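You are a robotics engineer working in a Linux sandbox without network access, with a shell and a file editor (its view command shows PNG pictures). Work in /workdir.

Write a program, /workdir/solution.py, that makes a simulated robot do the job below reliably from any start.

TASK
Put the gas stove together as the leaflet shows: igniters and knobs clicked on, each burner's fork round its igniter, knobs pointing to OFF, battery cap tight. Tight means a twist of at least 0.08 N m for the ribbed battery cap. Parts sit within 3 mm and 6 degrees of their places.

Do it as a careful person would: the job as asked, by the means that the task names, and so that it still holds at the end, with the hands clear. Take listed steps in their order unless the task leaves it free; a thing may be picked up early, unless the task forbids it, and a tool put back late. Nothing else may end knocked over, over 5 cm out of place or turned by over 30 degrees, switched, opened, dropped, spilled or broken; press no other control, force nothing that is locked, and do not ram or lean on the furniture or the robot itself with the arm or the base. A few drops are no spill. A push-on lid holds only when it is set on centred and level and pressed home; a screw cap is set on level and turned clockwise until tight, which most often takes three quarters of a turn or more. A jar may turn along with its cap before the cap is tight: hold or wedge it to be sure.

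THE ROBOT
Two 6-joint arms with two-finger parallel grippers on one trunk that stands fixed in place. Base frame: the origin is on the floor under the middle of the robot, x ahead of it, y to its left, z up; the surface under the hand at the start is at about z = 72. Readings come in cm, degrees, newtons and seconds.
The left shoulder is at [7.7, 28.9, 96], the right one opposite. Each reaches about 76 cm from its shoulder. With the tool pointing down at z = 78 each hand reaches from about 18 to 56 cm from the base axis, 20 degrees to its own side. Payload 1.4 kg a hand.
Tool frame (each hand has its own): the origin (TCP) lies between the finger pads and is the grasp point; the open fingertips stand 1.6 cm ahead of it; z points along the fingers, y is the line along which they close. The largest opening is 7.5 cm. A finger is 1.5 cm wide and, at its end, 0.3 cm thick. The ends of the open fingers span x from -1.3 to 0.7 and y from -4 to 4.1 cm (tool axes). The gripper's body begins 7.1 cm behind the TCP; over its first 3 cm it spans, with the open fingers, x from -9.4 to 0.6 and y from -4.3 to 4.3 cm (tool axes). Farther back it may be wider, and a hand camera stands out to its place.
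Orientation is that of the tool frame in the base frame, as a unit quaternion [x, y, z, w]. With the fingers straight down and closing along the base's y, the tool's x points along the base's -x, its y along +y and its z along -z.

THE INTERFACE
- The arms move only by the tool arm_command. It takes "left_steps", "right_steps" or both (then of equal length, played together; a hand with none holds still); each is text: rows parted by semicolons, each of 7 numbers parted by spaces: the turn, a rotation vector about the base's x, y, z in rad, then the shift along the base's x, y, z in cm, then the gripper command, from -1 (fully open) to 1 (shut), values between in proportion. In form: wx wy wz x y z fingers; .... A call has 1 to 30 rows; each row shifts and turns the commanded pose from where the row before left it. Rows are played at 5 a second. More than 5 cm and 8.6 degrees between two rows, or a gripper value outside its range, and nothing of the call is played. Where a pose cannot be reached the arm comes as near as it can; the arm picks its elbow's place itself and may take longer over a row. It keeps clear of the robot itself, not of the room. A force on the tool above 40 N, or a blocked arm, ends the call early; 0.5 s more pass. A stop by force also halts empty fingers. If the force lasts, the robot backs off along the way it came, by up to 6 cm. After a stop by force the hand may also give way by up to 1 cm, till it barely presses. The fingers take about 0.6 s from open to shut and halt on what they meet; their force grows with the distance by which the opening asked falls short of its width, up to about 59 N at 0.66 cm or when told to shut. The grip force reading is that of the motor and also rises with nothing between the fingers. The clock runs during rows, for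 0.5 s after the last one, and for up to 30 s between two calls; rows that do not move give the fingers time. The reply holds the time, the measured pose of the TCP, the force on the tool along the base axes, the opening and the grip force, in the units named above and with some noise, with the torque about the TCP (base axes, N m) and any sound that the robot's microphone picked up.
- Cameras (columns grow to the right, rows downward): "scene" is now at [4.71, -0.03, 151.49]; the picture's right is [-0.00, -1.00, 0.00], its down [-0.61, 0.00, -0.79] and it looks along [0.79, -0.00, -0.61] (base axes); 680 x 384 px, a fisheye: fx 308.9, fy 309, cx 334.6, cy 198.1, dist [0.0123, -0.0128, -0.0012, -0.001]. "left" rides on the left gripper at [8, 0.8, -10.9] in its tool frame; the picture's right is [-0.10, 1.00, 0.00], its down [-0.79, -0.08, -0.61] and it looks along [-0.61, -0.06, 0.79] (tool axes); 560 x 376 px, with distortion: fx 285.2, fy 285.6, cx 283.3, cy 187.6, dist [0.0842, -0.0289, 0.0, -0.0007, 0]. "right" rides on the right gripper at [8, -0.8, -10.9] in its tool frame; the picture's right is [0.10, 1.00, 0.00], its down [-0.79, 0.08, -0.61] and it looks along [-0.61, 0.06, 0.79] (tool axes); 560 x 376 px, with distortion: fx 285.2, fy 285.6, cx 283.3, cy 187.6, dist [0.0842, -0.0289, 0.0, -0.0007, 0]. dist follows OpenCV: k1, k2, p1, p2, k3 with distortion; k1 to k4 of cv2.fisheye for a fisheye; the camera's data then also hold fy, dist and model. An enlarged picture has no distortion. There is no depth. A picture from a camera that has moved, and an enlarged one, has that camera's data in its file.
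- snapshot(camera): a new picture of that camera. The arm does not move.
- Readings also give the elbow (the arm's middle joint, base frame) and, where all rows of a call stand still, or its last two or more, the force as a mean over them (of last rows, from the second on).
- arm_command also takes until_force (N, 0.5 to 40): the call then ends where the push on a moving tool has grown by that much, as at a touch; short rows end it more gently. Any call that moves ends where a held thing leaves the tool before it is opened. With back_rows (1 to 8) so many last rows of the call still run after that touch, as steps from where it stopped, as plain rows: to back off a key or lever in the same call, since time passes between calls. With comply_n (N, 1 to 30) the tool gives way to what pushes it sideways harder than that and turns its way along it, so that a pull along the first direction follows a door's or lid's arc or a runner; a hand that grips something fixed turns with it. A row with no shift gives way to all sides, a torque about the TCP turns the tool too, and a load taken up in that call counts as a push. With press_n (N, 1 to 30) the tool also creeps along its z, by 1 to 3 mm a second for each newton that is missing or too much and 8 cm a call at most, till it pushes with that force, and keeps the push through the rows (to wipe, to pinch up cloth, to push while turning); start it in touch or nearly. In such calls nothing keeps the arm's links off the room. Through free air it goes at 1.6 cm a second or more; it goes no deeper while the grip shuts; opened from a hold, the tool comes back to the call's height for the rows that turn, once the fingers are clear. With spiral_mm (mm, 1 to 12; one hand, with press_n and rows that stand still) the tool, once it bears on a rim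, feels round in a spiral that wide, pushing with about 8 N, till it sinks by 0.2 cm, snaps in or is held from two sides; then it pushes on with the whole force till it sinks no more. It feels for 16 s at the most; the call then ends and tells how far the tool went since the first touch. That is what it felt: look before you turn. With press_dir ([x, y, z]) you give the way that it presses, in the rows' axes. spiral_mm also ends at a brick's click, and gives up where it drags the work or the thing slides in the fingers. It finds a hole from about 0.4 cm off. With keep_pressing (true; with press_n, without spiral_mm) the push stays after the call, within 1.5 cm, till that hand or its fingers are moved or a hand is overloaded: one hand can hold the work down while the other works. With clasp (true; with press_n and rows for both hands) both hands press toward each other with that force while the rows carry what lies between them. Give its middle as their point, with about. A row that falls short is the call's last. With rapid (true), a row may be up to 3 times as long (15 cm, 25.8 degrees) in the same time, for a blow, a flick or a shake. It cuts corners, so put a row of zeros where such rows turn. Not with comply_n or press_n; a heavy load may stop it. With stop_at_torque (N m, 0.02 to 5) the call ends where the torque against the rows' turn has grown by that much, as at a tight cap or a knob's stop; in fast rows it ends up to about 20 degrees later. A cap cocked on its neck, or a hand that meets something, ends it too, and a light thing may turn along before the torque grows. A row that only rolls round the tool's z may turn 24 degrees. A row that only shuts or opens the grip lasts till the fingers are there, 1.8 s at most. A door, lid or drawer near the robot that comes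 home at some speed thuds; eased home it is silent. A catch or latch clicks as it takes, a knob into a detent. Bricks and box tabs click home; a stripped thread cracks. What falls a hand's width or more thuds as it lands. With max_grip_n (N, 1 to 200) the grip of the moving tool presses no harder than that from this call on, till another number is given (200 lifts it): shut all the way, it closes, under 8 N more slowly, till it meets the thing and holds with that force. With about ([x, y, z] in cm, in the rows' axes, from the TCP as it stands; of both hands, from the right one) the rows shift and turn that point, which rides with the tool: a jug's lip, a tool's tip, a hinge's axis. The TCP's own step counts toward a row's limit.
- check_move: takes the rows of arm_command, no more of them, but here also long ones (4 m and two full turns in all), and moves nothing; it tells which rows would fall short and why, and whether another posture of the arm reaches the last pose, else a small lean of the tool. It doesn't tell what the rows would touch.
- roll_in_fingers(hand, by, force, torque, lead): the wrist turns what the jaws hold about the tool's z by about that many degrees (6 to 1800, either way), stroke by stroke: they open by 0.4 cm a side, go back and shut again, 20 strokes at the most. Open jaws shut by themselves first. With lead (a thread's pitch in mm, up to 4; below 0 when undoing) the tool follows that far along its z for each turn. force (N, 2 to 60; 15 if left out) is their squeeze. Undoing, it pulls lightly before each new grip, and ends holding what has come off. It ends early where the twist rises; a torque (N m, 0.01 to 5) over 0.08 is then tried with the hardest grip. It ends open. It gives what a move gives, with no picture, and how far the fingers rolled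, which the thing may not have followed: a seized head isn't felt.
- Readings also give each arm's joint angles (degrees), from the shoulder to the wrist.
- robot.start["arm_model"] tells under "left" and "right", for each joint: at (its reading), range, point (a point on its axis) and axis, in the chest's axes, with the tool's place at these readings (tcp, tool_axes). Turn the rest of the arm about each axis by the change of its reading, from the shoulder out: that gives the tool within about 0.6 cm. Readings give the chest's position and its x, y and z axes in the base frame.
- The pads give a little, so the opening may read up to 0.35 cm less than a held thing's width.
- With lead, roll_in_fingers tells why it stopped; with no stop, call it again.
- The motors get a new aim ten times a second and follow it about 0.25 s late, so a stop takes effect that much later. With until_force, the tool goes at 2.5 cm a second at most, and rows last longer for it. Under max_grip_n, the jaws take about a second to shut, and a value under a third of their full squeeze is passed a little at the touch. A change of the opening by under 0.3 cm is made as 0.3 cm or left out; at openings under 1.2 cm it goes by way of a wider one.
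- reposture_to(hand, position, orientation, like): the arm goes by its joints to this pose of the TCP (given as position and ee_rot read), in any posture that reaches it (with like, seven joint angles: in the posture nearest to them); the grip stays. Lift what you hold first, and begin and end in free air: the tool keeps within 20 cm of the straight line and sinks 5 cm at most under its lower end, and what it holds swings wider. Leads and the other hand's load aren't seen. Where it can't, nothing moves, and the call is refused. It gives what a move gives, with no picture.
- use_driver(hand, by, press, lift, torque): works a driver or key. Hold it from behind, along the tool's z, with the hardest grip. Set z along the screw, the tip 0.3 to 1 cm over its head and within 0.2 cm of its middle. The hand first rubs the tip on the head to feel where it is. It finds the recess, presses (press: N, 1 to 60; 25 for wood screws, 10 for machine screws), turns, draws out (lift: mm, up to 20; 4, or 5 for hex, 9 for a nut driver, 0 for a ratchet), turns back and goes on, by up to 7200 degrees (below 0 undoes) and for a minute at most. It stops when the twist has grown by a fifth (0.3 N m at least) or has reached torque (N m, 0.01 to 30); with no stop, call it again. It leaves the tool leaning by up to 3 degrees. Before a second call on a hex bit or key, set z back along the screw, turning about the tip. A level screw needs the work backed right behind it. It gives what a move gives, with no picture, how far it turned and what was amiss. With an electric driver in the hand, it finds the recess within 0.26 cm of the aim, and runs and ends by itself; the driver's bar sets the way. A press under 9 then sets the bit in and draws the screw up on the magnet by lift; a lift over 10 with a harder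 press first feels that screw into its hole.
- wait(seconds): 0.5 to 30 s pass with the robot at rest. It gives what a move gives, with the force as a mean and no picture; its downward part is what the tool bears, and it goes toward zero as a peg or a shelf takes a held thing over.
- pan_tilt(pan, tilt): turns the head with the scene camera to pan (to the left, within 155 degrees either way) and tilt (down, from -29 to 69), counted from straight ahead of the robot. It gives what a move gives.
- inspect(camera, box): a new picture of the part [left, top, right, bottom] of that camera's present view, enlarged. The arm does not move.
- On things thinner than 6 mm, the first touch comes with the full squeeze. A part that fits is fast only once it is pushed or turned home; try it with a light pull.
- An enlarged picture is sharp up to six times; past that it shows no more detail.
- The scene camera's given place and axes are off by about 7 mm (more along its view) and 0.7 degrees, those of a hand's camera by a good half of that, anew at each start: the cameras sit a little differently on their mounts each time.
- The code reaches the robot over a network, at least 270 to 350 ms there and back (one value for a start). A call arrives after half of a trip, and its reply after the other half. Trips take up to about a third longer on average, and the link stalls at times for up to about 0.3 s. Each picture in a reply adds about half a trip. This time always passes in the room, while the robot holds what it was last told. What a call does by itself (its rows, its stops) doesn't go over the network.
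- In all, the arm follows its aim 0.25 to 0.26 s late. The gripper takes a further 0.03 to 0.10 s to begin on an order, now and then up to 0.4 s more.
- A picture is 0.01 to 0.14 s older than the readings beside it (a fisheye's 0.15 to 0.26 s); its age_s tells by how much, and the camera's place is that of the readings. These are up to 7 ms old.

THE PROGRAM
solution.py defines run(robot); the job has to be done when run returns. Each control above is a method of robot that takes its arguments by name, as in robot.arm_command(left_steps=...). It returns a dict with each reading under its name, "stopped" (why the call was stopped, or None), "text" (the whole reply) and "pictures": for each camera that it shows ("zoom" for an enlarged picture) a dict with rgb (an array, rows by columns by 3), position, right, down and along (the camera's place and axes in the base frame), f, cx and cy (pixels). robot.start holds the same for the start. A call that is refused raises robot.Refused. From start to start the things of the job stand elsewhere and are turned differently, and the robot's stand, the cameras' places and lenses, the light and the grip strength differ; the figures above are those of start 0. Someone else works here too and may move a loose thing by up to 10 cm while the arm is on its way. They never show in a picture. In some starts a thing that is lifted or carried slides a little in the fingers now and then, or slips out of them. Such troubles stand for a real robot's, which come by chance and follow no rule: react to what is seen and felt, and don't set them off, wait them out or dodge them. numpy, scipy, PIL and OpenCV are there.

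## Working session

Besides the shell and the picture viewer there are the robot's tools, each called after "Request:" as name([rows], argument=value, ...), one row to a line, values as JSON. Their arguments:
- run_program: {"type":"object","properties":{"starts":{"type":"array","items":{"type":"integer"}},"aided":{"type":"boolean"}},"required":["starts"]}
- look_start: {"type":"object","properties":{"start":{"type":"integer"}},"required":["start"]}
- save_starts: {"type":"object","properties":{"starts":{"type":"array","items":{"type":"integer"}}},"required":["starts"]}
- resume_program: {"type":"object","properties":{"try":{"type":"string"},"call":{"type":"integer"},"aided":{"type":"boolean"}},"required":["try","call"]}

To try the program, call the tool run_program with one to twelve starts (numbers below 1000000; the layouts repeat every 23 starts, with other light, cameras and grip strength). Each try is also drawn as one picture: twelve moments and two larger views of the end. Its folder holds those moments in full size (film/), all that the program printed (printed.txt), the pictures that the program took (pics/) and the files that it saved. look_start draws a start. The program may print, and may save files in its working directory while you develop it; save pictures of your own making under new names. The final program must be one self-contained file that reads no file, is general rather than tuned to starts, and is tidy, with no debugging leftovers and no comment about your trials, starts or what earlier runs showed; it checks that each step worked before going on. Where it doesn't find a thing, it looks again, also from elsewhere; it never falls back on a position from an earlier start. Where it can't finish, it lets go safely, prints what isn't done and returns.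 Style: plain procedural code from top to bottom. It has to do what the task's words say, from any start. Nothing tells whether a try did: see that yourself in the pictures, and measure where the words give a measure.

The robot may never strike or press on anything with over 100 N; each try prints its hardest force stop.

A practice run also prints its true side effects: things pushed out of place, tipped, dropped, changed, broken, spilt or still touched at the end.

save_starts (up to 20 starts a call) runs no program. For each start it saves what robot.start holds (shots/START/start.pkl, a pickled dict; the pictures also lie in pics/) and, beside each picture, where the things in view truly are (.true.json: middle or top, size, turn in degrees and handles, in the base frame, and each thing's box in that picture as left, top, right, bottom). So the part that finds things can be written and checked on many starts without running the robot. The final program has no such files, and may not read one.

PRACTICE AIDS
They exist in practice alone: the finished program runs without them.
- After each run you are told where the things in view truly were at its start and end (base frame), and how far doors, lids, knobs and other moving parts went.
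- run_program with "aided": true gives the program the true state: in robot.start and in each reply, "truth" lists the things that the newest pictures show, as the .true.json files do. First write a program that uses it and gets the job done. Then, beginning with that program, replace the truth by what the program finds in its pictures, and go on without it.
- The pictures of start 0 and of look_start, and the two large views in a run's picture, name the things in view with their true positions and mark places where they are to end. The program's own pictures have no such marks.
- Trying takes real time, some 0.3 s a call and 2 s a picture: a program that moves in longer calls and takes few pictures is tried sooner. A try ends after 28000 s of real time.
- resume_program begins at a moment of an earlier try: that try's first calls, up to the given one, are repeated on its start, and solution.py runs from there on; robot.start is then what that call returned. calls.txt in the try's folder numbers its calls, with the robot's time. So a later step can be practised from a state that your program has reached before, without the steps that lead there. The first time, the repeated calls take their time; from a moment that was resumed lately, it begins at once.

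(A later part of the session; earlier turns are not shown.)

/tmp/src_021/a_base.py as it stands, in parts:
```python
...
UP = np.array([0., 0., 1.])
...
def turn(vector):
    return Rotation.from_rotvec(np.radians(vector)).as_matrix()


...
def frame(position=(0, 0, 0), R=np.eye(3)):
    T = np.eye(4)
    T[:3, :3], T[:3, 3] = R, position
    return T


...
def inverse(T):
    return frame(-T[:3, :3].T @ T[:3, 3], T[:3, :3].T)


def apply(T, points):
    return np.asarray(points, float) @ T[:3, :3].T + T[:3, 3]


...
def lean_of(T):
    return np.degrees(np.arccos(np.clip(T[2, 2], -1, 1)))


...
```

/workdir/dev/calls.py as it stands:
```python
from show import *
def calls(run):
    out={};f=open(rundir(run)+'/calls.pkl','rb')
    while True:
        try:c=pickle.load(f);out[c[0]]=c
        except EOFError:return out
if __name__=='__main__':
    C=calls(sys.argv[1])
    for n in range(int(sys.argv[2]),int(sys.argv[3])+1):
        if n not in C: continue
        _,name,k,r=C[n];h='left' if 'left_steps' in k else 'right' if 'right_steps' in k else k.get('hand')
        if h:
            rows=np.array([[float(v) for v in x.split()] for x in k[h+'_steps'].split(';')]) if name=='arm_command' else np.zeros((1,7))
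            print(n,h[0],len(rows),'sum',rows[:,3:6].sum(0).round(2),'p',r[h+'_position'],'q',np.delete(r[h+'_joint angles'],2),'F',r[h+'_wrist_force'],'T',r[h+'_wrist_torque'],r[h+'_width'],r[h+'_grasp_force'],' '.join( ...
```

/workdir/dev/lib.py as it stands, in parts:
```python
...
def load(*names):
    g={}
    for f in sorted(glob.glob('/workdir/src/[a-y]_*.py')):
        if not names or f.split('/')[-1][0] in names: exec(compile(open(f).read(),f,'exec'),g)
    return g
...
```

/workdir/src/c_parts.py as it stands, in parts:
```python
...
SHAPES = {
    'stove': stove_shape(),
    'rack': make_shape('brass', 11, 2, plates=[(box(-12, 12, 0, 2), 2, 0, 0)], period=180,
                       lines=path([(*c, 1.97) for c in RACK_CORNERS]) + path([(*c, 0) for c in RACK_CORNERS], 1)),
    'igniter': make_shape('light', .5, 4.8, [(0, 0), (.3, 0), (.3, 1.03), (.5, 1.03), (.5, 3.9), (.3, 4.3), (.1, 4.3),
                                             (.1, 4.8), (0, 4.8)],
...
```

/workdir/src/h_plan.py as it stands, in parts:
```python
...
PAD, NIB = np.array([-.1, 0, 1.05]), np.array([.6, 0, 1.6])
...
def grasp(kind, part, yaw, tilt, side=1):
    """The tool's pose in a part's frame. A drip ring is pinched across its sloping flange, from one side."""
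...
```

View /tmp/m.png

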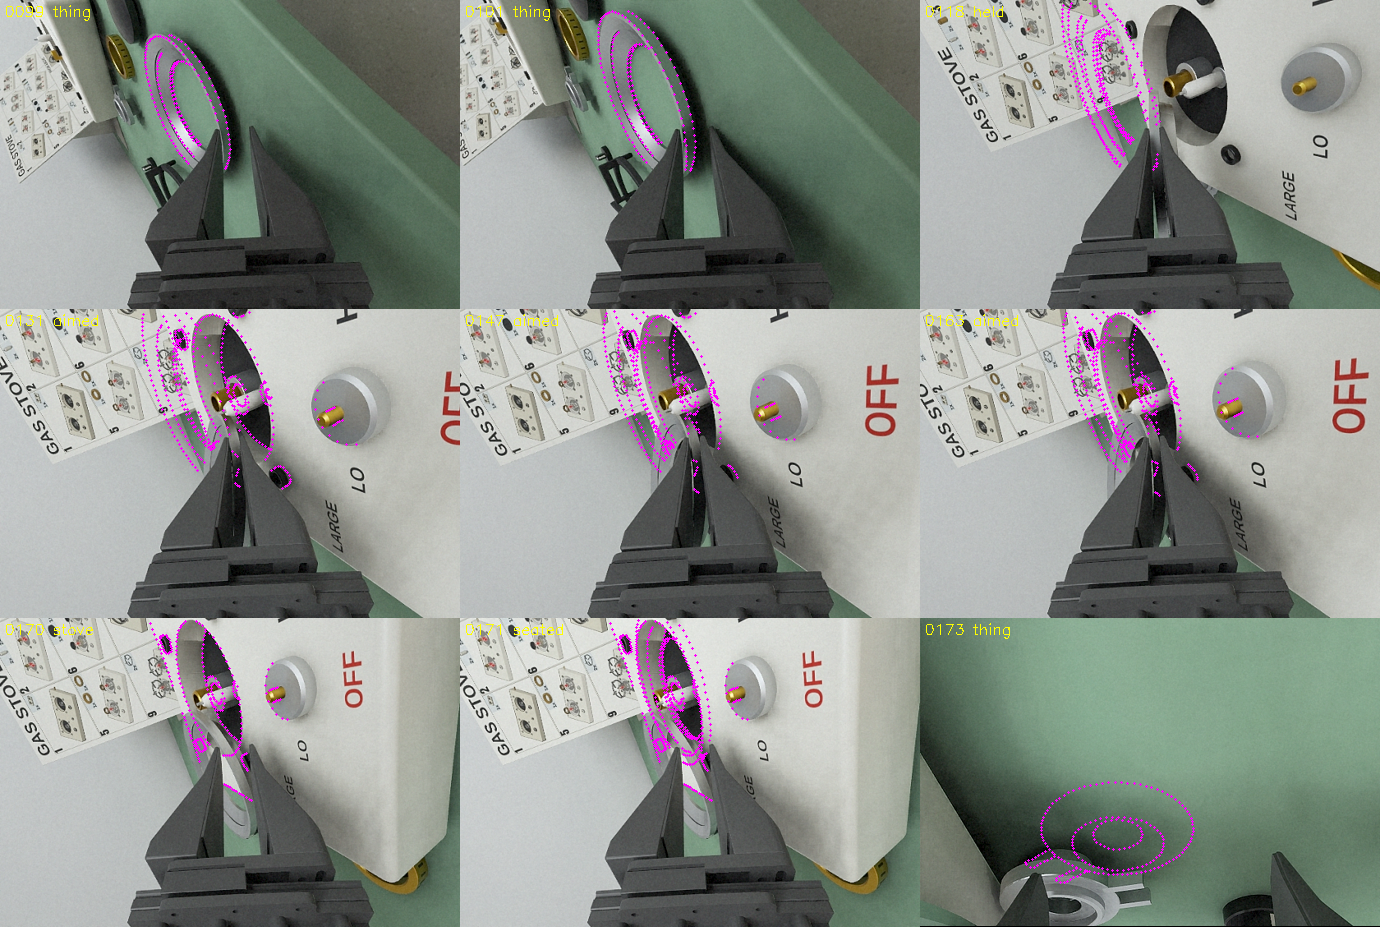

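```bash
cd /workdir; cat runs/022_start7/notes.txt | grep -v '^[34]|' | grep -v sighting | cut -c1-170 | sed -n '/==  5 drip/,/==  9 small/p'; cd dev; python calls.py 22_start7 96 110
```

```text
0|95 ==  5 drip ring 1 t 402
1|95 plan drip ring False 32.31 right 52.00
1|97 thing drip ring 0.88 [0.37,0.31,0.01,-0.05,0.46,-0.09] -0.07
1|99 thing drip ring 0.89 [0.03,0.02,-0.04,0.09,-0.02,0.04] -0.03
2|102 settled 3 off 0.20 dz 0.02 turn [0.19,-0.12,-0.38]
2|104 settled 2 off 0.13 dz -0.05 turn [-2.31,0.64,1.25]
1|104 down [2.26,-0.72,-1.25,0.11,-0.13,0.01] [-1.2,2.3,0.]
1|106 gripped 0.78 [2.29,0.72,-0.78,-0.01,-0.1,0.22] gap 0.76
1|108 STOP stopped in row 24 (right hand): the held thing left the tool; the commanded pose is now the measured one
0|108 SETBACK stopped in row 24 (right hand): the held thing left the tool; the commanded pose is now the measured one
1|119 scene 0.97 [-0.36,0.05,-0.02,-0.06,-0.02,0.14]
1|119 lost ['drip ring']
1|121 lost ['drip ring']
1|126 lost ['drip ring']
1|129 lost ['drip ring']
1|132 lost ['drip ring']
1|135 lost ['drip ring']
1|138 lost ['drip ring']
1|141 lost ['drip ring']
1|144 lost ['drip ring']
1|147 lost ['drip ring']
1|150 lost ['drip ring']
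1|152 lost ['drip ring']
1|152 plan drip ring False 50.89 left 52.00
1|154 thing drip ring 0.95 [-0.21,0.02,-0.04,0.25,-0.25,-0.02] -0.03
1|156 thing drip ring 0.96 [-0.01,0.05,-0.12,-0.02,0.03,0.] -0.02
2|157 settled 1 off 0.13 dz -0.06 turn [-0.45,-1.08,-0.42]
2|161 settled 4 off 0.09 dz -0.02 turn [-1.44,2.14,0.78]
1|161 down [1.47,-2.16,-0.78,-0.05,-0.07,-0.01] [0.7,0.,-2.7]
1|163 gripped 0.65 [-2.21,-0.07,-1.07,-0.09,0.09,0.12] gap 0.72
1|166 held 0.93 [2.44,-0.82,1.71,0.1,0.12,-0.01]
1|166 held 0.94 [2.47,-0.56,1.89,0.06,0.12,0.01]
1|167 stove 0.91 [0.08,0.07,0.28,0.01,-0.04,0.04] [0.75,0.66,0.57,0.18,0.12,0.15]
2|173 settled 5 off 0.05 dz 0.15 turn [0.36,0.63,0.49]
1|173    aimed off [0.07,-0.02,1.55] turn [0.06,-1.12,-0.49] F [-0.,-1.,-1.] w 0.65
1|176 stove 0.91 [0.23,0.28,0.1,-0.03,-0.,-0.13] [0.94,0.89,0.92,0.41,0.12,0.31]
1|176    entered off [-0.31,-0.03,0.45] turn [0.4,0.38,-0.06] F [-4.,1.,4.] w 0.65
1|181 stove 0.91 [0.08,-0.,0.24,0.,-0.08,0.11] [0.62,0.64,0.61,0.23,0.12,0.2]
1|182 seated drip ring 0.91 [-0.1,0.02,-0.,-0.01,-0.06,-0.05]
0|182 ==  7 small burner head 1 t 750
1|182 plan small burner head False 48.01 right 35.00
1|186 thing small burner head 0.81 [-0.05,0.07,-1.28,0.83,-0.57,-0.07] -0.07
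1|189 thing small burner head 0.20 [0.04,-0.06,15.31,0.11,-0.02,0.11] 0.04
2|195 settled 6 off 0.19 dz 0.30 turn [-2.09,-0.49,-0.92]
1|196 down [2.01,0.42,0.77,0.04,-0.21,0.08] [-5.6,0.,4.4]
1|198 gripped 4.95 [1.79,0.38,-0.3,0.16,0.37,-0.1] gap 0.29
0|198 SETBACK the small burner head is not in the fingers
1|203 plan small burner head False 51.62 right 35.00
1|205 thing small burner head 0.82 [0.12,0.02,-4.43,-0.03,-1.15,0.06] -0.01
1|208 thing small burner head 0.43 [0.36,0.17,-0.37,-0.16,-0.28,-0.05] -0.06
2|209 settled 1 off 0.14 dz 0.20 turn [-0.06,-0.32,-0.02]
1|210 down [0.1,0.27,0.01,-0.09,0.07,0.03] [-2.4,-1.2,5.1]
1|212 gripped 5.12 [-0.13,-0.24,0.02,-0.07,-0.02,0.05] gap -0.06
0|212 SETBACK the small burner head is not in the fingers
1|217 plan small burner head False 79.85 right 40.00
1|219 thing small burner head 0.80 [-0.12,-0.12,-12.64,0.3,-0.53,0.02] 0.01
1|221 thing small burner head 0.85 [-0.01,0.46,0.38,-0.05,-0.31,-0.11] -0.10
2|225 settled 4 off 0.11 dz -0.41 turn [1.25,1.23,1.2]
1|226 down [-1.15,-1.24,-1.29,0.03,-0.06,-0.07] [-0.9,0.2,5.9]
1|228 gripped 5.10 [-1.09,1.62,-0.54,0.08,-0.07,-0.06] gap 0.03
0|228 SETBACK the small burner head is not in the fingers
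1|233 plan small flame ring True 8.76 right 0.00
1|235 thing small flame ring 0.79 [0.05,0.41,6.87,-0.32,-1.14,-0.08] -0.08
1|238 thing small flame ring 0.76 [0.27,0.1,-0.13,0.01,0.16,-0.07] -0.14
2|238 settled 0 off 0.08 dz 0.31 turn [0.39,-0.08,-0.36]
1|239 down [-0.4,-0.12,0.29,0.05,-0.1,0.19] [-8.3,-1.6,5.]
1|241 gripped 4.38 [-0.18,-0.01,0.29,0.03,0.04,-0.01] gap 0.21
0|247 ==  fetched t 1008
1|247 plan small burner head True 102.88 right 50.00
1|249 thing small burner head 0.81 [-0.01,-0.,-6.51,1.,-0.94,0.01] -0.09
1|252 thing small burner head 0.71 [0.13,0.2,-0.1,0.,-0.05,-0.03] -0.12
2|262 settled 9 off 0.69 dz -1.63 turn [-0.12,0.04,1.41]
1|263 down [0.18,-2.6,-2.14,1.48,-0.47,1.52] [-6.1,-1.7,6.9]
0|263 SETBACK the fingers do not get round the small burner head
0|268 ==  9 small flame ring 1 t 1098
96 r 23 sum [-25.27 -37.84  -9.81] p [36.95, -44.78, 75.74] q [-38.6  71.5  61.3  83.2  52.  -46.4] F [-1.3, 0.3, 2.4] T [0.01, 0.1, 0.01] 1.88 0.1 
98 r 4 sum [1.33 2.2  0.29] p [37.54, -42.15, 74.31] q [-35.2  70.6  66.8  77.   50.3 -44.1] F [5.3, -4.9, -2.9] T [-0.03, 0.06, 0.11] 1.88 0.1 
100 r 3 sum [-0.78  0.08 -0.91] p [37.52, -42.19, 74.3] q [-35.3  70.6  66.8  77.   50.3 -44.2] F [0.4, 0.2, -0.7] T [-0.04, 0.01, 0.03] 1.88 0.0 
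101 r 3 sum [-0.05 -0.05 -0.  ] p [37.51, -42.22, 74.28] q [-35.3  70.6  66.8  77.   50.3 -44.2] F [-1.1, 0.2, 0.2] T [-0.04, -0.04, 0.02] 1.88 0.0 
102 r 3 sum [-0.01 -0.03 -0.02] p [37.63, -42.23, 74.51] q [-35.4  70.3  66.8  77.   50.  -44.2] F [-0.6, 1.0, 1.0] T [-0.02, 0.02, -0.03] 1.88 0.0 
103 r 3 sum [ 0.12 -0.01  0.23] p [37.97, -41.94, 74.21] q [-35.3  70.9  66.8  76.3  48.6 -44.2] F [2.2, -0.6, -1.0] T [0.04, -0.11, 0.0] 1.88 0.0 
104 r 3 sum [ 0.34  0.29 -0.3 ] p [37.99, -41.61, 73.91] q [-35.4  71.8  66.7  76.4  47.2 -44.2] F [-1.2, 2.3, 0.0] T [0.02, -0.08, -0.03] 1.88 0.1 
105 r 1 sum [0. 0. 0.] p [37.83, -41.62, 74.03] q [-35.4  71.7  66.7  76.9  47.5 -44.2] F [-0.9, 0.7, -0.3] T [0.06, -0.1, 0.01] 0.78 42.9 
106 r 2 sum [0. 0. 0.] p [37.84, -41.63, 74.04] q [-35.4  71.7  66.7  76.9  47.5 -44.2] F [-1.3, 0.4, 0.3] T [0.06, -0.08, -0.01] 0.78 42.4 
107 r 4 sum [-0.28  0.63  4.06] p [37.99, -41.59, 76.68] q [-35.2  67.9  67.7  79.5  47.4 -44.1] F [3.3, -3.6, -3.8] T [-0.12, -0.06, -0.03] 0.78 42.3 
108 r 29 sum [17.54 32.69  4.88] p [55.26, -11.7, 86.88] q [ 15.1  30.  110.1  -6.8  88.3  79.5] F [0.4, 0.3, -0.9] T [0.01, -0.01, 0.01] 0.1 0.0 stopped in row 24 (right hand): the held thing left the tool; the commanded pose is now the measured one
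110 r 3 sum [0. 0. 0.] p [55.26, -11.71, 86.87] q [ 15.1  30.1 110.1  -6.7  88.3  79.5] F [0.4, -0.1, -0.1] T [-0.02, 0.03, 0.03] 1.3 0.0 
```

```bash
cd /workdir/dev; python show.py 22_start7 3 460 97 99 109 thing | head; ls ../runs/022_start7/film; ls ../runs/022_start7/k0[12]*
```

```text
00_0s.png
01_20s.png
02_72s.png
03_99s.png
04_126s.png
05_163s.png
06_217s.png
07_258s.png
08_326s.png
09_405s.png
10_502s.png
11_613s.png
../runs/022_start7/k0109_39.pkl
../runs/022_start7/k0119_40.pkl
../runs/022_start7/k0119_41.pkl
../runs/022_start7/k0119_42.pkl
../runs/022_start7/k0121_43.pkl
../runs/022_start7/k0126_44.pkl
../runs/022_start7/k0129_45.pkl
../runs/022_start7/k0132_46.pkl
../runs/022_start7/k0135_47.pkl
../runs/022_start7/k0138_48.pkl
../runs/022_start7/k0141_49.pkl
../runs/022_start7/k0144_50.pkl
../runs/022_start7/k0147_51.pkl
../runs/022_start7/k0150_52.pkl
../runs/022_start7/k0152_53.pkl
../runs/022_start7/k0154_54.pkl
../runs/022_start7/k0156_55.pkl
../runs/022_start7/k0166_56.pkl
../runs/022_start7/k0167_57.pkl
../runs/022_start7/k0174_58.pkl
../runs/022_start7/k0176_59.pkl
../runs/022_start7/k0177_60.pkl
../runs/022_start7/k0181_61.pkl
../runs/022_start7/k0182_62.pkl
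../runs/022_start7/k0186_63.pkl
../runs/022_start7/k0189_64.pkl
../runs/022_start7/k0199_65.pkl
../runs/022_start7/k0205_66.pkl
../runs/022_start7/k0208_67.pkl
../runs/022_start7/k0213_68.pkl
../runs/022_start7/k0219_69.pkl
../runs/022_start7/k0221_70.pkl
../runs/022_start7/k0229_71.pkl
../runs/022_start7/k0235_72.pkl
../runs/022_start7/k0238_73.pkl
../runs/022_start7/k0249_74.pkl
../runs/022_start7/k0252_75.pkl
../runs/022_start7/k0264_76.pkl
../runs/022_start7/k0270_77.pkl
../runs/022_start7/k0272_78.pkl
../runs/022_start7/k0280_79.pkl
../runs/022_start7/k0281_80.pkl
../runs/022_start7/k0287_81.pkl
../runs/022_start7/k0289_82.pkl
../runs/022_start7/k0290_83.pkl
../runs/022_start7/k0294_84.pkl
../runs/022_start7/k0295_85.pkl
../runs/022_start7/k0297_86.pkl
../runs/022_start7/k0299_87.pkl
```

View /workdir/runs/022_start7/film.png

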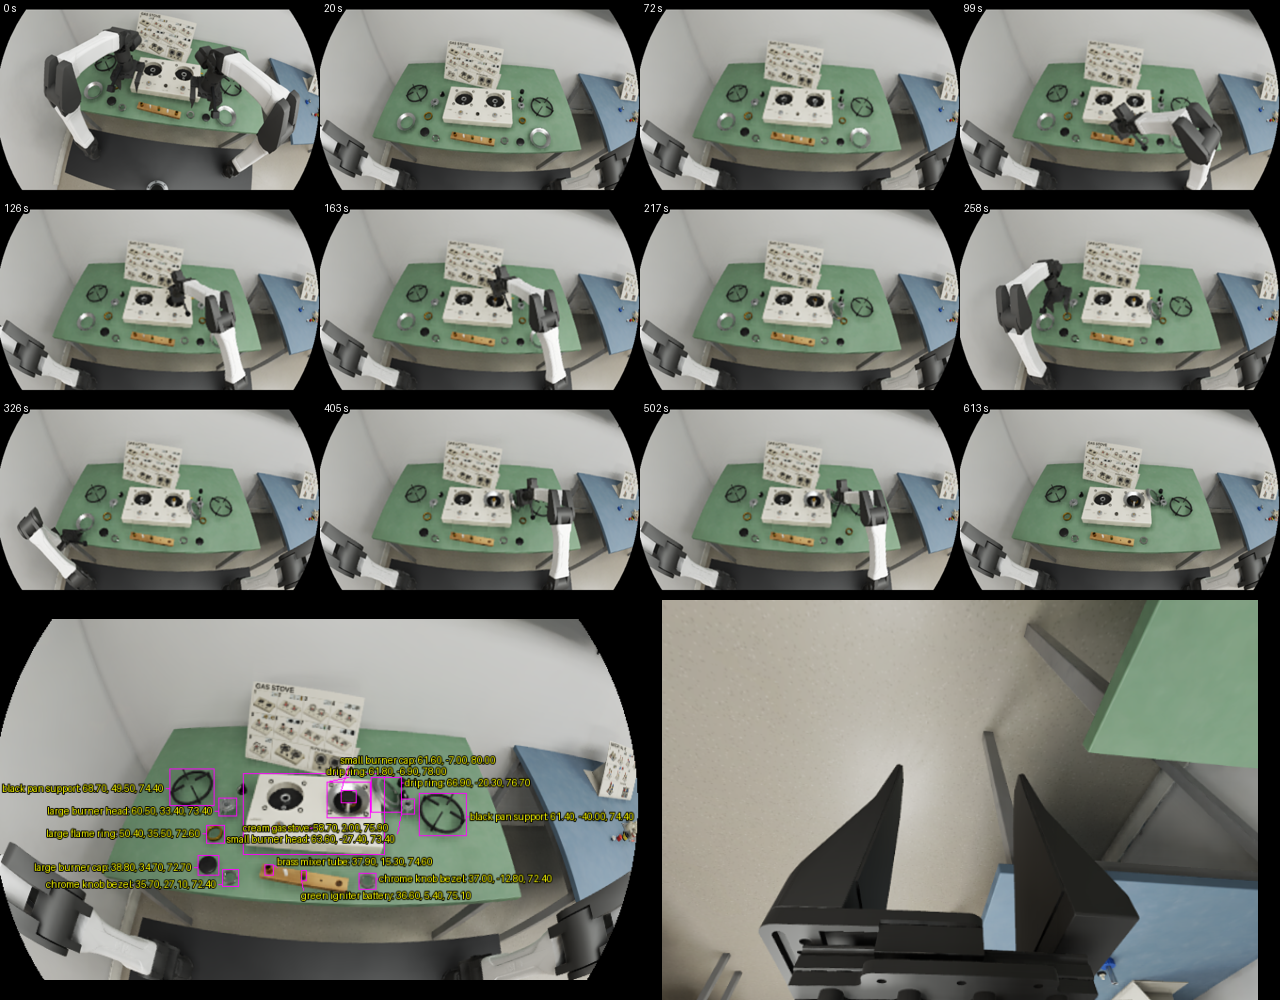

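```bash
cd /workdir/dev; cat > t22.py <<'E'
from calls import *
G_=load();globals().update({k:v for k,v in G_.items() if not k.startswith('__')})
for run,n,h in (('22_start7',108,'right'),('22_start3',117,'left'),('22_start7',165,'left')):
    C=calls(run);r=C[n-1][3];T=frame(r[h+'_position'],Rotation.from_quat(r[h+'_ee_rot']).as_matrix())
    rows=np.array([[float(v) for v in x.split()] for x in C[n][2][h+'_steps'].split(';')])
    side=1 if abs(lean_of(T@inverse(grasp('drip ring',None,0,0,1))))<20 else -1
    H=inverse(grasp('drip ring',None,0,0,side));print(run,n,side,C[n][3][h+'_width'])
    for k,x in enumerate(rows):
        T=frame(T[:3,3]+x[3:6],turn(np.degrees(x[:3]))@T[:3,:3]);P=apply(T@H,SHAPES['drip ring']['points']);low=P[P[:,2].argmin()]
        if k%2==0: print('  ',k+1,'lean',round(lean_of(T@H)),'low',low.round(1),'torque y',round(float(np.cross((T@H)[:3,3]-apply(T,PAD),-UP*.6)@T[:3,1]),1))
E
python t22.py; grep -h "gripped\|plan drip" ../runs/02[01]_start3/notes.txt | head
```

```text
22_start7 108 -1 0.1
   1 lean 0 low [ 43.5 -36.7  77.5] torque y -0.0
   3 lean 3 low [ 37.2 -31.   81.4] torque y 0.1
   5 lean 6 low [ 41.1 -29.3  82.9] torque y -0.0
   7 lean 13 low [ 43.7 -27.8  80.2] torque y -0.3
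   9 lean 21 low [ 45.7 -26.2  77.4] torque y -0.3
   11 lean 26 low [ 48.4 -24.4  75.1] torque y -0.2
   13 lean 29 low [ 52.1 -20.   73.6] torque y 0.0
   15 lean 31 low [ 55.4 -17.5  73.1] torque y 0.3
   17 lean 29 low [ 58.7 -14.6  73.9] torque y 0.6
   19 lean 25 low [ 60.3 -13.3  76. ] torque y 0.7
   21 lean 19 low [62.9 -9.7 79.1] torque y 0.8
   23 lean 10 low [63.2 -5.7 83.4] torque y 0.5
   25 lean 2 low [59.1 -4.4 85.4] torque y 0.1
   27 lean 2 low [58.9 -4.4 79.5] torque y 0.1
   29 lean 2 low [58.9 -4.4 79.5] torque y 0.1
22_start3 117 1 0.66
   1 lean 9 low [38.  49.8 78.2] torque y 0.5
   3 lean 9 low [38.2 48.9 82.8] torque y 0.5
   5 lean 6 low [39.7 46.3 85.1] torque y 0.4
   7 lean 7 low [46.6 41.1 82.9] torque y 0.2
   9 lean 11 low [50.8 38.3 80.8] torque y 0.2
   11 lean 15 low [54.1 35.1 79.3] torque y 0.3
   13 lean 17 low [56.9 31.5 78.6] torque y 0.4
   15 lean 18 low [59.5 27.5 79. ] torque y 0.6
   17 lean 16 low [61.2 22.9 80.4] torque y 0.7
   19 lean 12 low [61.5 18.2 83. ] torque y 0.7
   21 lean 9 low [59.1 14.5 86.4] torque y 0.5
   23 lean 8 low [56.2 14.2 87.6] torque y 0.1
   25 lean 9 low [56.2 14.2 84.7] torque y 0.1
   27 lean 9 low [56.  13.9 81.7] torque y 0.2
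   29 lean 9 low [56.  13.9 81.7] torque y 0.2
22_start7 165 1 0.65
   1 lean 3 low [47.5 52.6 75. ] torque y -0.1
   3 lean 1 low [48.5 53.1 78.9] torque y -0.0
   5 lean 1 low [48.5 53.  81.9] torque y -0.0
   7 lean 1 low [48.7 52.6 84.9] torque y -0.0
   9 lean 5 low [51.2 50.3 84. ] torque y -0.2
   11 lean 6 low [57.1 44.8 83.8] torque y -0.1
   13 lean 6 low [62.1 37.8 83.7] torque y -0.1
   15 lean 6 low [66.2 29.9 83.9] torque y -0.0
   17 lean 5 low [69.  21.2 84.3] torque y 0.0
   19 lean 4 low [70.1 11.1 85. ] torque y 0.0
   21 lean 1 low [70.2  3.8 86.2] torque y 0.0
   23 lean 1 low [62.4  3.5 87. ] torque y -0.0
   25 lean 3 low [60.7 -2.  87.4] torque y -0.1
   27 lean 3 low [59.8 -4.5 84.5] torque y -0.1
   29 lean 3 low [60.  -4.1 81.3] torque y -0.1
1|39 plan drip ring False 34.41 left 52.00
1|63 gripped 0.00 [-3.08,-7.99,-6.4,0.29,-0.08,6.5] nib 4.81
1|68 plan drip ring False 29.35 right 52.00
1|93 gripped 0.00 [-5.26,-6.42,-4.54,-7.08,-18.96,22.55] nib 31.07
1|107 gripped 0.58 [-0.49,-0.31,-0.04,-0.32,-0.02,-0.21] nib 3.44
1|39 plan drip ring False 40.76 left 52.00
1|46 plan drip ring False 33.79 left 52.00
1|64 gripped 0.65 [-2.06,0.11,0.3,-0.07,0.38,0.27] nib 1.62
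1|90 gripped 0.58 [-0.12,-0.35,-0.12,-0.35,-0.04,-0.5] nib 3.18
1|120 gripped 0.58 [0.58,-0.51,-0.1,-0.17,0.01,-0.18] nib 3.55
```

```bash
cd /workdir/dev; python show.py 22_start7 4 345 186 189 199 205 208 213 219 221 229 249 252 264
```

```text
(no output)
```

View /tmp/m.png

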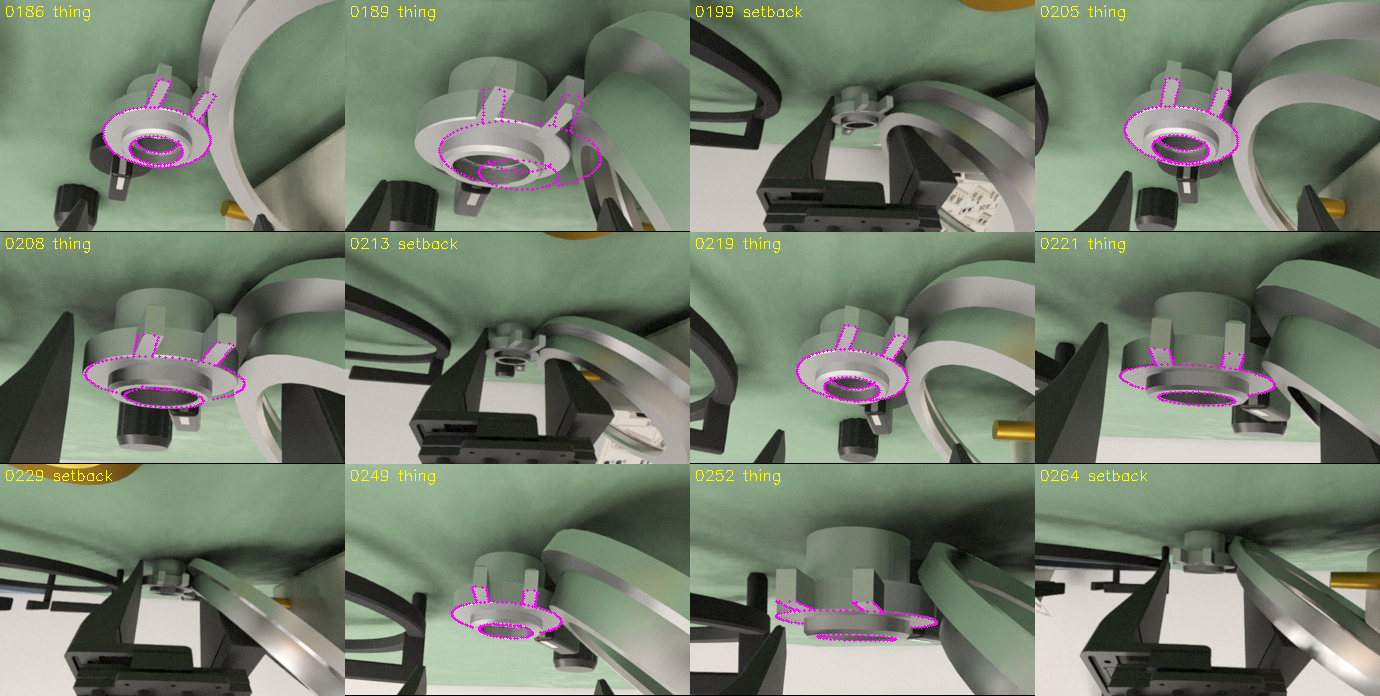

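```bash
cd /workdir; cat runs/022_start1/notes.txt | grep -v '^[34]|' | grep -v sighting | grep -v ' stove ' | cut -c1-170 | sed -n '/==  17/,$p'
```

```text
0|79 ==  17 battery cap 0 t 346
1|79 plan battery cap False 39.59 right 35.00
1|82 thing battery cap 0.39 [0.25,-0.03,-0.57,0.01,-0.11,0.] 0.02
0|82 SETBACK the battery cap is not where it was
1|93 scene 1.00 [0.28,-0.01,-0.,-0.05,-0.02,-0.87]
1|93 lost []
1|93 plan battery cap False 39.00 right 35.00
1|95 thing battery cap 0.64 [0.07,0.01,-4.02,-0.06,-0.13,0.01] 0.02
1|97 thing battery cap 0.55 [0.22,0.28,-1.1,-0.01,0.,-0.05] -0.03
2|101 settled 4 off 0.07 dz -0.01 turn [0.83,0.9,-0.89]
1|101 down [-0.83,-0.91,0.89,0.05,-0.04,-0.] [1.2,0.2,-0.7]
1|103 gripped 2.92 [-0.17,0.91,1.21,0.09,0.05,0.03] gap 0.07
1|106 held 0.70 [0.11,0.88,-0.1,-0.08,-0.01,-0.08]
1|106 held 0.75 [0.,1.35,-0.16,-0.03,-0.01,-0.17]
2|111 settled 3 off 0.04 dz 0.01 turn [0.14,-0.66,-0.02]
1|111    aimed off [0.16,0.04,2.59] turn [0.27,0.03,0.02] F [-0.,-0.,1.] w 2.92
1|114    entered off [-0.17,0.01,0.76] turn [0.4,1.52,0.22] F [-2.,-1.,2.] w 2.92
2|125 settled 8 off 0.07 dz 0.20 turn [-0.21,-0.22,-0.19]
1|125    aimed off [0.1,0.06,1.14] turn [0.3,-0.35,0.19] F [0.,-0.,-0.] w 2.92
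1|128    entered off [-0.11,0.01,0.65] turn [0.22,0.39,0.18] F [-3.,-3.,6.] w 2.92
2|134 settled 3 off 0.06 dz 0.09 turn [-0.17,-0.33,-0.32]
1|134    aimed off [0.09,-0.03,1.25] turn [0.34,-0.34,0.32] F [5.,2.,-0.] w 2.92
1|137    entered off [0.22,0.08,0.9] turn [0.36,-0.39,0.3] F [-3.,-2.,5.] w 2.92
2|150 settled 9 off 0.21 dz 0.35 turn [0.16,-0.63,-0.2]
1|150    aimed off [0.08,-0.04,0.99] turn [0.33,0.29,0.26] F [0.,-1.,-0.] w 2.92
1|153    entered off [0.02,0.05,0.74] turn [0.23,0.56,0.25] F [-4.,-3.,6.] w 2.92
0|154 ==  before screw t 630
1|155 stroke 0 4 limit 0.10 lag [-0.16,-0.35,0.55,-0.13,0.03,0.] [-0.08,-0.02,0.1] [-6.7,-6.6,2.] 2.92
1|159 seated battery cap 0.58 [-1.46,0.27,-0.22,-0.01,-0.05,0.61]
2|165 settled 5 off 0.10 dz -0.16 turn [-0.21,0.32,0.23]
1|168 stroke 1 8 limit 0.10 lag [-0.19,-0.09,0.29,-0.03,0.03,-0.03] [0.,0.02,0.1] [-6.1,-7.,1.4] 2.92
1|172 seated battery cap 0.55 [-1.6,0.46,0.05,-0.01,-0.05,0.57]
2|174 settled 1 off 0.02 dz -0.21 turn [-0.45,0.27,0.13]
1|177 stroke 2 8 limit 0.10 lag [-0.08,-0.35,0.7,0.13,0.02,0.01] [-0.13,0.02,0.06] [-6.1,-6.5,0.8] 2.88
1|181 seated battery cap 0.54 [-1.22,-0.46,0.19,0.01,-0.04,0.52]
2|183 settled 1 off 0.12 dz -0.25 turn [-0.42,-0.58,-0.3]
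1|186 stroke 3 8 limit 0.10 lag [-0.16,-0.34,0.55,0.05,0.02,0.07] [-0.1,0.,0.12] [-7.,-6.6,1.3] 2.92
1|190 seated battery cap 0.62 [-1.51,-0.35,-0.08,0.,-0.05,0.48]
2|192 settled 1 off 0.10 dz -0.21 turn [-0.53,-0.49,-0.19]
1|195 stroke 4 8 limit 0.10 lag [-0.15,-0.09,0.55,-0.06,0.03,-0.13] [0.,0.,0.09] [-6.1,-6.5,1.7] 2.92
1|199 seated battery cap 0.62 [-0.92,-0.77,0.11,0.03,-0.03,0.45]
2|201 settled 1 off 0.08 dz -0.23 turn [-0.61,-0.57,-0.22]
1|204 stroke 5 8 limit 0.10 lag [-0.16,-0.34,0.55,0.04,0.02,0.] [0.01,-0.03,0.09] [-6.4,-7.1,2.6] 2.88
1|208 seated battery cap 0.72 [1.84,-0.17,0.02,0.01,0.01,0.35]
2|210 settled 1 off 0.08 dz 0.09 turn [-0.5,-0.36,-0.41]
1|213 stroke 6 8 limit 0.10 lag [-0.03,0.02,0.58,-0.03,0.02,-0.41] [-0.04,0.02,0.1] [-6.4,-5.4,1.5] 2.92
1|217 seated battery cap 0.74 [0.72,0.04,0.1,-0.,-0.01,0.32]
2|223 settled 5 off 0.07 dz 0.14 turn [-0.7,0.28,-0.32]
1|226 stroke 7 8 limit 0.10 lag [0.19,0.,0.65,-0.05,0.02,-0.3] [-0.06,0.03,0.08] [-6.4,-5.6,1.2] 2.92
1|230 seated battery cap 0.73 [-0.27,0.13,-0.21,-0.01,-0.03,0.29]
2|232 settled 1 off 0.10 dz 0.02 turn [-0.33,-0.04,-0.29]
1|235 stroke 8 8 limit 0.10 lag [0.02,-0.35,0.37,0.01,0.01,-0.15] [-0.06,0.01,0.09] [-5.4,-7.3,1.5] 2.88
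1|239 seated battery cap 0.77 [1.69,0.33,0.07,-0.03,0.01,0.22]
2|242 settled 2 off 0.02 dz 0.08 turn [-0.53,-0.26,-0.19]
1|245 stroke 9 8 limit 0.10 lag [-0.08,-0.2,0.7,0.01,0.01,-0.22] [-0.11,0.01,0.13] [-5.4,-6.3,0.9] 2.92
1|249 seated battery cap 0.70 [0.89,0.36,0.12,-0.02,-0.01,0.19]
2|251 settled 1 off 0.10 dz 0.16 turn [-0.54,-0.17,-0.27]
1|254 stroke 10 8 limit 0.10 lag [0.14,0.52,0.5,-0.17,0.03,-0.35] [0.02,-0.03,0.08] [-0.5,-1.8,1.2] 2.92
1|258 seated battery cap 0.74 [0.22,0.25,-0.16,-0.02,-0.03,0.15]
2|261 settled 2 off 0.04 dz 0.01 turn [-0.67,0.1,-0.08]
1|264 stroke 11 8 limit 0.10 lag [0.18,-0.1,0.66,0.02,0.01,-0.17] [-0.09,0.07,0.07] [-4.7,-5.2,0.8] 2.88
1|268 seated battery cap 0.70 [-0.03,0.22,-0.03,-0.01,-0.04,0.11]
2|270 settled 1 off 0.11 dz -0.09 turn [-1.07,-0.24,-0.43]
1|273 stroke 12 8 limit 0.10 lag [0.2,0.26,0.65,-0.12,0.03,-0.43] [-0.04,-0.01,0.09] [-6.4,-6.6,1.] 2.92
1|277 seated battery cap 0.77 [-0.1,-0.19,0.,0.,-0.04,0.07]
2|279 settled 1 off 0.04 dz 0.18 turn [-0.64,-0.17,-0.45]
1|282 stroke 13 8 limit 0.10 lag [0.52,0.86,0.86,-0.32,0.05,-0.54] [0.02,-0.05,0.15] [-6.9,-7.4,0.] 2.88
1|286 seated battery cap 0.63 [-1.63,-0.62,-0.13,0.01,-0.06,0.05]
2|288 settled 1 off 0.10 dz 0.05 turn [-0.66,-0.4,-0.33]
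1|291 STOP stopped in row 4 (right hand): the torque grew by the amount asked; the commanded pose is now the measured one
1|291 stroke 14 8 limit 0.20 lag [0.23,-0.36,66.59,0.08,-0.02,-0.12] [0.06,0.,-0.17] [-3.5,-1.5,0.2] 2.88
1|297 seated battery cap 0.64 [0.64,-1.05,-0.,0.04,0.01,0.06]
2|301 settled 3 off 0.11 dz 0.24 turn [0.55,0.12,0.44]
1|304 STOP stopped in row 5 (right hand): the torque grew by the amount asked; the commanded pose is now the measured one
1|304 stroke 15 8 limit 0.30 lag [-0.63,0.03,60.82,0.12,-0.08,-0.18] [0.07,-0.03,-0.15] [-2.,-2.7,0.1] 2.88
1|310 seated battery cap 0.59 [0.64,-1.02,0.08,0.04,0.01,0.06]
2|313 settled 2 off 0.13 dz -0.12 turn [-0.55,0.48,-0.]
1|320 seated battery cap 0.63 [-1.06,1.06,-0.32,-0.01,-0.06,0.04]
0|320 ==  end t 1374
```

```bash
cd /workdir; cat runs/022_start0/notes.txt | grep -v '^[34]|' | grep -v sighting | grep -v ' stove ' | cut -c1-170 | sed -n '/==  16/,$p' | head -130
```

```text
0|64 ==  16 knob 1 t 303
1|64 plan knob True 47.73 right 30.00
1|67 thing knob 0.87 [-0.07,-0.1,-2.76,0.46,-0.26,0.03] 0.05
1|69 thing knob 0.72 [-0.17,-0.,0.28,0.02,-0.08,0.07] 0.12
2|69 settled 0 off 0.17 dz 0.06 turn [-0.03,-0.17,0.35]
1|70 down [0.06,0.15,-0.17,0.09,0.29,0.06] [4.6,0.9,6.2]
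1|72 gripped 3.37 [-0.04,-0.16,-0.18,0.03,-0.24,-0.02] gap -0.07
0|78 ==  fetched t 364
1|78 plan knob False 29.91 right 20.00
1|80 thing knob 0.80 [-0.21,-0.13,-3.69,0.09,0.1,-0.02] 6.18
1|82 thing knob 0.76 [-0.03,-0.1,0.11,-0.03,0.25,-0.05] 6.13
2|82 settled 0 off 0.18 dz 0.21 turn [0.03,-0.34,0.15]
1|83 down [0.17,0.11,-0.23,0.1,-0.21,0.14] [-4.8,-1.8,3.9]
1|85 gripped 1.02 [0.22,-0.11,-0.19,0.15,0.19,-0.05] gap 0.23
1|88 held 0.95 [-0.02,0.6,0.19,0.26,-0.01,-0.03]
1|88 held 0.96 [-0.02,0.71,0.27,0.09,0.01,0.24]
2|100 settled 9 off 0.31 dz 0.09 turn [0.37,-0.77,-0.37]
1|100    aimed off [-0.16,0.04,1.31] turn [-0.,0.19,0.37] F [-3.,-2.,-0.] w 0.99
1|103    entered off [-0.39,0.12,0.55] turn [-0.07,1.03,0.34] F [1.,0.,7.] w 0.99
2|116 settled 9 off 0.54 dz -0.15 turn [0.82,-1.32,-0.33]
1|116    aimed off [-0.33,0.03,1.54] turn [-0.09,0.73,0.33] F [-2.,-1.,-1.] w 0.99
1|119    entered off [-0.55,0.15,0.71] turn [-0.14,1.5,0.37] F [-5.,-2.,6.] w 0.99
2|129 settled 7 off 0.05 dz -0.35 turn [0.81,0.04,-0.11]
1|129    aimed off [0.5,-0.03,1.75] turn [-0.71,-0.68,0.11] F [-4.,-2.,-1.] w 0.99
1|132    entered off [0.45,-0.02,1.53] turn [-0.75,-0.39,0.17] F [-9.,-4.,7.] w 0.99
1|134    lowered off [0.56,0.02,1.53] turn [-0.68,-0.91,0.21] F [3.,3.,14.] w 0.99
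1|136    pushed 16 off [0.5,0.02,1.76] turn [-0.73,-1.01,0.22] F [-4.,-1.,0.] w 0.99
1|138    pushed 20 off [0.51,-0.,1.97] turn [-0.82,-1.22,0.11] F [-10.,-5.,-1.] w 0.99
1|140    pushed 24 off [0.31,0.,1.74] turn [-0.84,-0.7,0.17] F [-1.,-0.,3.] w 0.99
1|142    pushed 28 off [0.32,-0.02,1.71] turn [-0.83,-0.69,0.17] F [-2.,-2.,2.] w 0.99
1|144 STOP stopped in row 8 (right hand): the arm was blocked; the commanded pose is now the measured one
1|144    pushed 32 off [0.29,0.04,1.45] turn [-0.86,-0.44,0.27] F [-2.,-2.,5.] w 0.99
1|146 STOP stopped in row 7 (right hand): the arm was blocked; the commanded pose is now the measured one
1|146    pushed 36 off [0.26,0.06,1.31] turn [-0.81,-0.07,0.24] F [-6.,-4.,3.] w 0.99
0|147 SETBACK the knob does not click
1|154 held 0.95 [-0.19,0.41,0.16,0.18,-0.01,0.03]
1|154 held 0.96 [-0.18,0.42,0.2,-0.16,0.04,0.53]
2|162 settled 6 off 0.02 dz -0.18 turn [1.,-0.01,0.14]
1|162    aimed off [0.23,0.,1.58] turn [-0.86,-0.36,-0.14] F [-4.,-2.,-1.] w 0.99
1|165    entered off [0.16,-0.14,1.32] turn [-0.8,-0.13,-0.36] F [-0.,-0.,8.] w 0.99
2|169 settled 1 off 0.04 dz 0.12 turn [0.15,-0.41,0.11]
1|169    aimed off [0.1,0.,1.28] turn [0.07,-0.09,-0.11] F [-4.,-2.,-1.] w 0.99
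1|172    entered off [0.07,0.06,1.06] turn [0.06,0.05,-0.02] F [-7.,-3.,5.] w 0.99
2|181 settled 6 off 0.03 dz 0.19 turn [-0.,-0.07,-0.02]
1|181    aimed off [0.31,0.03,1.21] turn [0.04,-0.38,0.02] F [2.,2.,-0.] w 0.99
1|184    entered off [0.24,0.06,0.91] turn [0.23,-0.04,0.01] F [-0.,1.,8.] w 0.99
1|186    lowered off [0.33,0.08,0.89] turn [0.25,-0.26,-0.02] F [5.,2.,11.] w 0.99
1|188    pushed 16 off [0.3,0.1,1.1] turn [0.2,-0.36,-0.02] F [-2.,-2.,1.] w 0.99
1|190    pushed 20 off [0.3,0.08,1.1] turn [0.26,-0.51,0.] F [-1.,0.,1.] w 0.99
1|192    pushed 24 off [0.29,0.07,1.1] turn [0.15,-0.46,-0.02] F [-2.,-1.,2.] w 0.99
1|194    pushed 28 off [0.28,0.02,1.1] turn [0.16,-0.46,-0.02] F [-4.,-2.,1.] w 0.99
1|196 STOP stopped in row 8 (right hand): the arm was blocked; the commanded pose is now the measured one
1|196    pushed 32 off [0.21,0.2,0.97] turn [0.18,-0.35,0.1] F [-3.,-3.,4.] w 0.99
1|198 STOP stopped in row 7 (right hand): the arm was blocked; the commanded pose is now the measured one
1|198    pushed 36 off [0.11,0.16,0.65] turn [0.26,0.64,0.13] F [-6.,-5.,-0.] w 0.99
0|199 SETBACK the knob does not click
1|206 held 0.95 [0.04,0.02,-0.02,-0.11,0.01,0.04]
1|206 held 0.95 [0.03,0.03,-0.02,-0.13,0.01,0.06]
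2|209 settled 1 off 0.06 dz 0.14 turn [-0.06,-0.26,-0.02]
1|209    aimed off [0.18,0.04,1.26] turn [0.18,-0.29,0.02] F [2.,2.,1.] w 0.99
1|212    entered off [-0.16,0.04,0.19] turn [0.11,0.76,0.03] F [-4.,-3.,4.] w 0.99
1|214    pushed 16 off [-0.08,-0.01,0.34] turn [0.09,0.63,-0.09] F [1.,1.,2.] w 0.99
1|216 HEARD heard: snap
1|216    pushed 20 off [-0.05,-0.02,0.2] turn [0.08,0.38,0.04] F [1.,1.,1.] w 0.99
1|222 seated knob 0.83 [-0.29,-0.06,0.03,-0.01,-0.01,0.]
0|222 ==  17 battery cap 0 t 870
1|222 plan battery cap True 70.06 right 56.00
1|224 thing battery cap 0.53 [0.01,0.37,0.29,0.39,0.09,0.15] 0.17
1|226 thing battery cap 0.68 [-0.13,-0.34,4.89,0.06,0.07,-0.02] 0.15
1|229 STOP stopped in row 5 (right hand): the force on the tool passed its limit at 40 N (the readings are from after the stop); the commanded pose is now the measured on
0|229 SETBACK stopped in row 5 (right hand): the force on the tool passed its limit at 40 N (the readings are from after the stop); the commanded pose is now the measured
1|234 plan battery cap True 68.18 right 56.00
1|236 thing battery cap 0.56 [0.,0.17,6.52,0.26,-0.09,0.32] 0.46
1|238 thing battery cap 0.67 [-0.06,-0.69,2.93,0.56,-0.15,-0.26] 0.20
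2|239 settled 1 off 0.15 dz 0.08 turn [0.04,1.26,2.95]
1|239 down [-0.04,-1.19,-2.95,-0.16,0.11,-0.1] [8.1,-0.6,-2.1]
1|241 gripped 2.92 [-2.63,-0.81,-1.64,-1.18,0.04,0.22] gap -0.86
0|247 ==  fetched t 945
1|247 plan battery cap False 25.15 left 25.00
1|253 thing battery cap 0.49 [-0.08,0.01,-2.43,-0.52,-0.66,0.03] 6.23
1|255 thing battery cap 0.73 [0.21,0.1,-0.13,-0.07,-0.05,0.02] 6.25
2|255 settled 0 off 0.10 dz -0.05 turn [0.33,0.13,-0.12]
1|255 down [-0.35,-0.18,0.12,0.1,0.04,0.04] [0.8,0.6,2.]
1|257 gripped 2.92 [-0.11,0.05,0.12,-0.1,-0.05,-0.19] gap -0.21
1|260 held 0.64 [-0.01,0.72,-0.01,0.04,-0.01,-0.01]
1|260 held 0.75 [-0.68,1.84,0.18,0.05,-0.02,-0.04]
2|264 settled 2 off 0.06 dz -0.19 turn [0.53,-0.47,0.26]
1|264    aimed off [0.29,-0.02,2.79] turn [-0.69,-0.7,-0.26] F [0.,-0.,-1.] w 2.92
1|267    entered off [-0.29,-0.11,0.87] turn [-0.6,1.44,-0.34] F [-2.,1.,2.] w 2.92
2|280 settled 9 off 0.21 dz -0.79 turn [-0.03,-0.49,0.13]
1|280    aimed off [0.61,-0.01,2.11] turn [-0.26,-0.87,-0.14] F [4.,-1.,2.] w 2.92
1|283    entered off [0.9,-0.,1.9] turn [-0.22,-0.94,-0.16] F [-7.,4.,8.] w 2.92
2|291 settled 5 off 0.06 dz 0.00 turn [-0.12,-0.27,-0.02]
1|291    aimed off [0.18,0.06,1.34] turn [-0.01,-0.37,0.02] F [1.,0.,-1.] w 2.92
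1|294    entered off [-0.03,0.08,0.74] turn [0.05,0.43,-0.09] F [-4.,1.,7.] w 2.92
2|298 settled 1 off 0.05 dz 0.19 turn [-0.09,-0.14,0.14]
1|298    aimed off [0.29,0.03,1.15] turn [0.01,-0.28,-0.14] F [1.,0.,-0.] w 2.92
1|301    entered off [0.2,-0.01,0.52] turn [-0.13,0.27,-0.11] F [-5.,2.,4.] w 2.92
0|302 ==  before screw t 1147
1|303 stroke 0 5 limit 0.10 lag [0.08,0.39,0.1,-0.21,-0.09,0.04] [0.,-0.04,0.08] [-8.3,2.9,1.6] 2.92
1|307 seated battery cap 0.70 [0.45,0.09,-0.06,-0.01,0.05,0.6]
2|309 settled 1 off 0.08 dz -0.15 turn [0.46,0.35,-0.04]
1|312 stroke 1 10 limit 0.10 lag [0.22,0.59,0.23,-0.25,0.02,-0.08] [0.13,0.01,0.06] [-9.5,2.9,2.5] 2.89
1|316 seated battery cap 0.68 [0.43,0.79,0.13,-0.03,0.03,0.55]
2|319 settled 2 off 0.11 dz -0.11 turn [0.26,0.24,0.01]
1|322 stroke 2 10 limit 0.10 lag [0.58,0.56,-0.09,-0.27,0.11,-0.1] [0.16,-0.25,0.08] [-10.6,1.7,1.] 2.92
1|326 seated battery cap 0.71 [0.04,-1.85,0.03,0.02,0.03,0.47]
2|329 settled 2 off 0.14 dz -0.12 turn [-0.13,-0.1,-0.08]
1|332 stroke 3 10 limit 0.10 lag [0.34,0.35,0.19,-0.27,0.08,-0.11] [0.12,-0.09,0.11] [-7.6,3.4,2.2] 2.92
1|336 seated battery cap 0.72 [-0.16,-0.69,0.08,-0.01,0.03,0.41]
2|338 settled 1 off 0.06 dz -0.17 turn [0.4,0.19,0.3]
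1|341 stroke 4 10 limit 0.10 lag [-0.,0.45,0.08,-0.24,0.03,-0.02] [0.09,-0.12,0.08] [-5.8,0.9,2.2] 2.89
1|345 seated battery cap 0.71 [-0.42,0.81,0.26,-0.03,0.01,0.39]
2|347 settled 1 off 0.04 dz -0.09 turn [0.39,0.28,0.04]
1|350 stroke 5 10 limit 0.10 lag [0.34,0.4,-0.31,-0.28,0.1,-0.09] [0.09,-0.2,0.09] [-10.,3.1,0.8] 2.89
1|354 seated battery cap 0.68 [-0.52,-0.47,-0.04,-0.01,0.01,0.32]
2|356 settled 1 off 0.03 dz -0.23 turn [0.23,0.24,0.26]
1|359 stroke 6 10 limit 0.10 lag [0.21,0.89,0.07,-0.31,0.14,0.02] [0.11,-0.15,0.04] [-1.1,0.1,4.6] 2.92
1|363 seated battery cap 0.71 [-0.39,-1.14,-0.04,-0.,0.,0.26]
2|365 settled 1 off 0.04 dz -0.21 turn [0.19,0.25,0.01]
1|368 stroke 7 10 limit 0.10 lag [-0.11,0.54,0.14,-0.31,0.08,0.04] [0.03,-0.02,0.09] [-6.7,2.8,1.8] 2.89
1|372 seated battery cap 0.69 [0.06,-1.11,-0.07,-0.01,0.02,0.2]
2|375 settled 2 off 0.10 dz 0.14 turn [0.91,0.2,0.12]
1|378 stroke 8 10 limit 0.10 lag [0.59,0.44,0.1,-0.26,0.13,-0.33] [0.14,-0.1,0.09] [-9.9,3.4,1.4] 2.89
1|382 seated battery cap 0.68 [0.88,-1.86,-0.1,0.01,0.05,0.15]
2|384 settled 1 off 0.10 dz -0.19 turn [-0.05,0.22,0.07]
1|387 stroke 9 10 limit 0.10 lag [-0.12,0.66,-0.05,-0.27,0.06,0.01] [0.04,0.03,0.06] [-8.9,2.4,1.9] 2.92
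1|391 seated battery cap 0.76 [0.58,-1.81,0.01,0.01,0.04,0.1]
2|394 settled 2 off 0.14 dz 0.11 turn [0.5,0.47,0.04]
1|397 stroke 10 10 limit 0.10 lag [0.13,0.7,0.36,-0.3,0.16,-0.3] [0.11,0.01,0.1] [-8.2,2.2,0.8] 2.89
```

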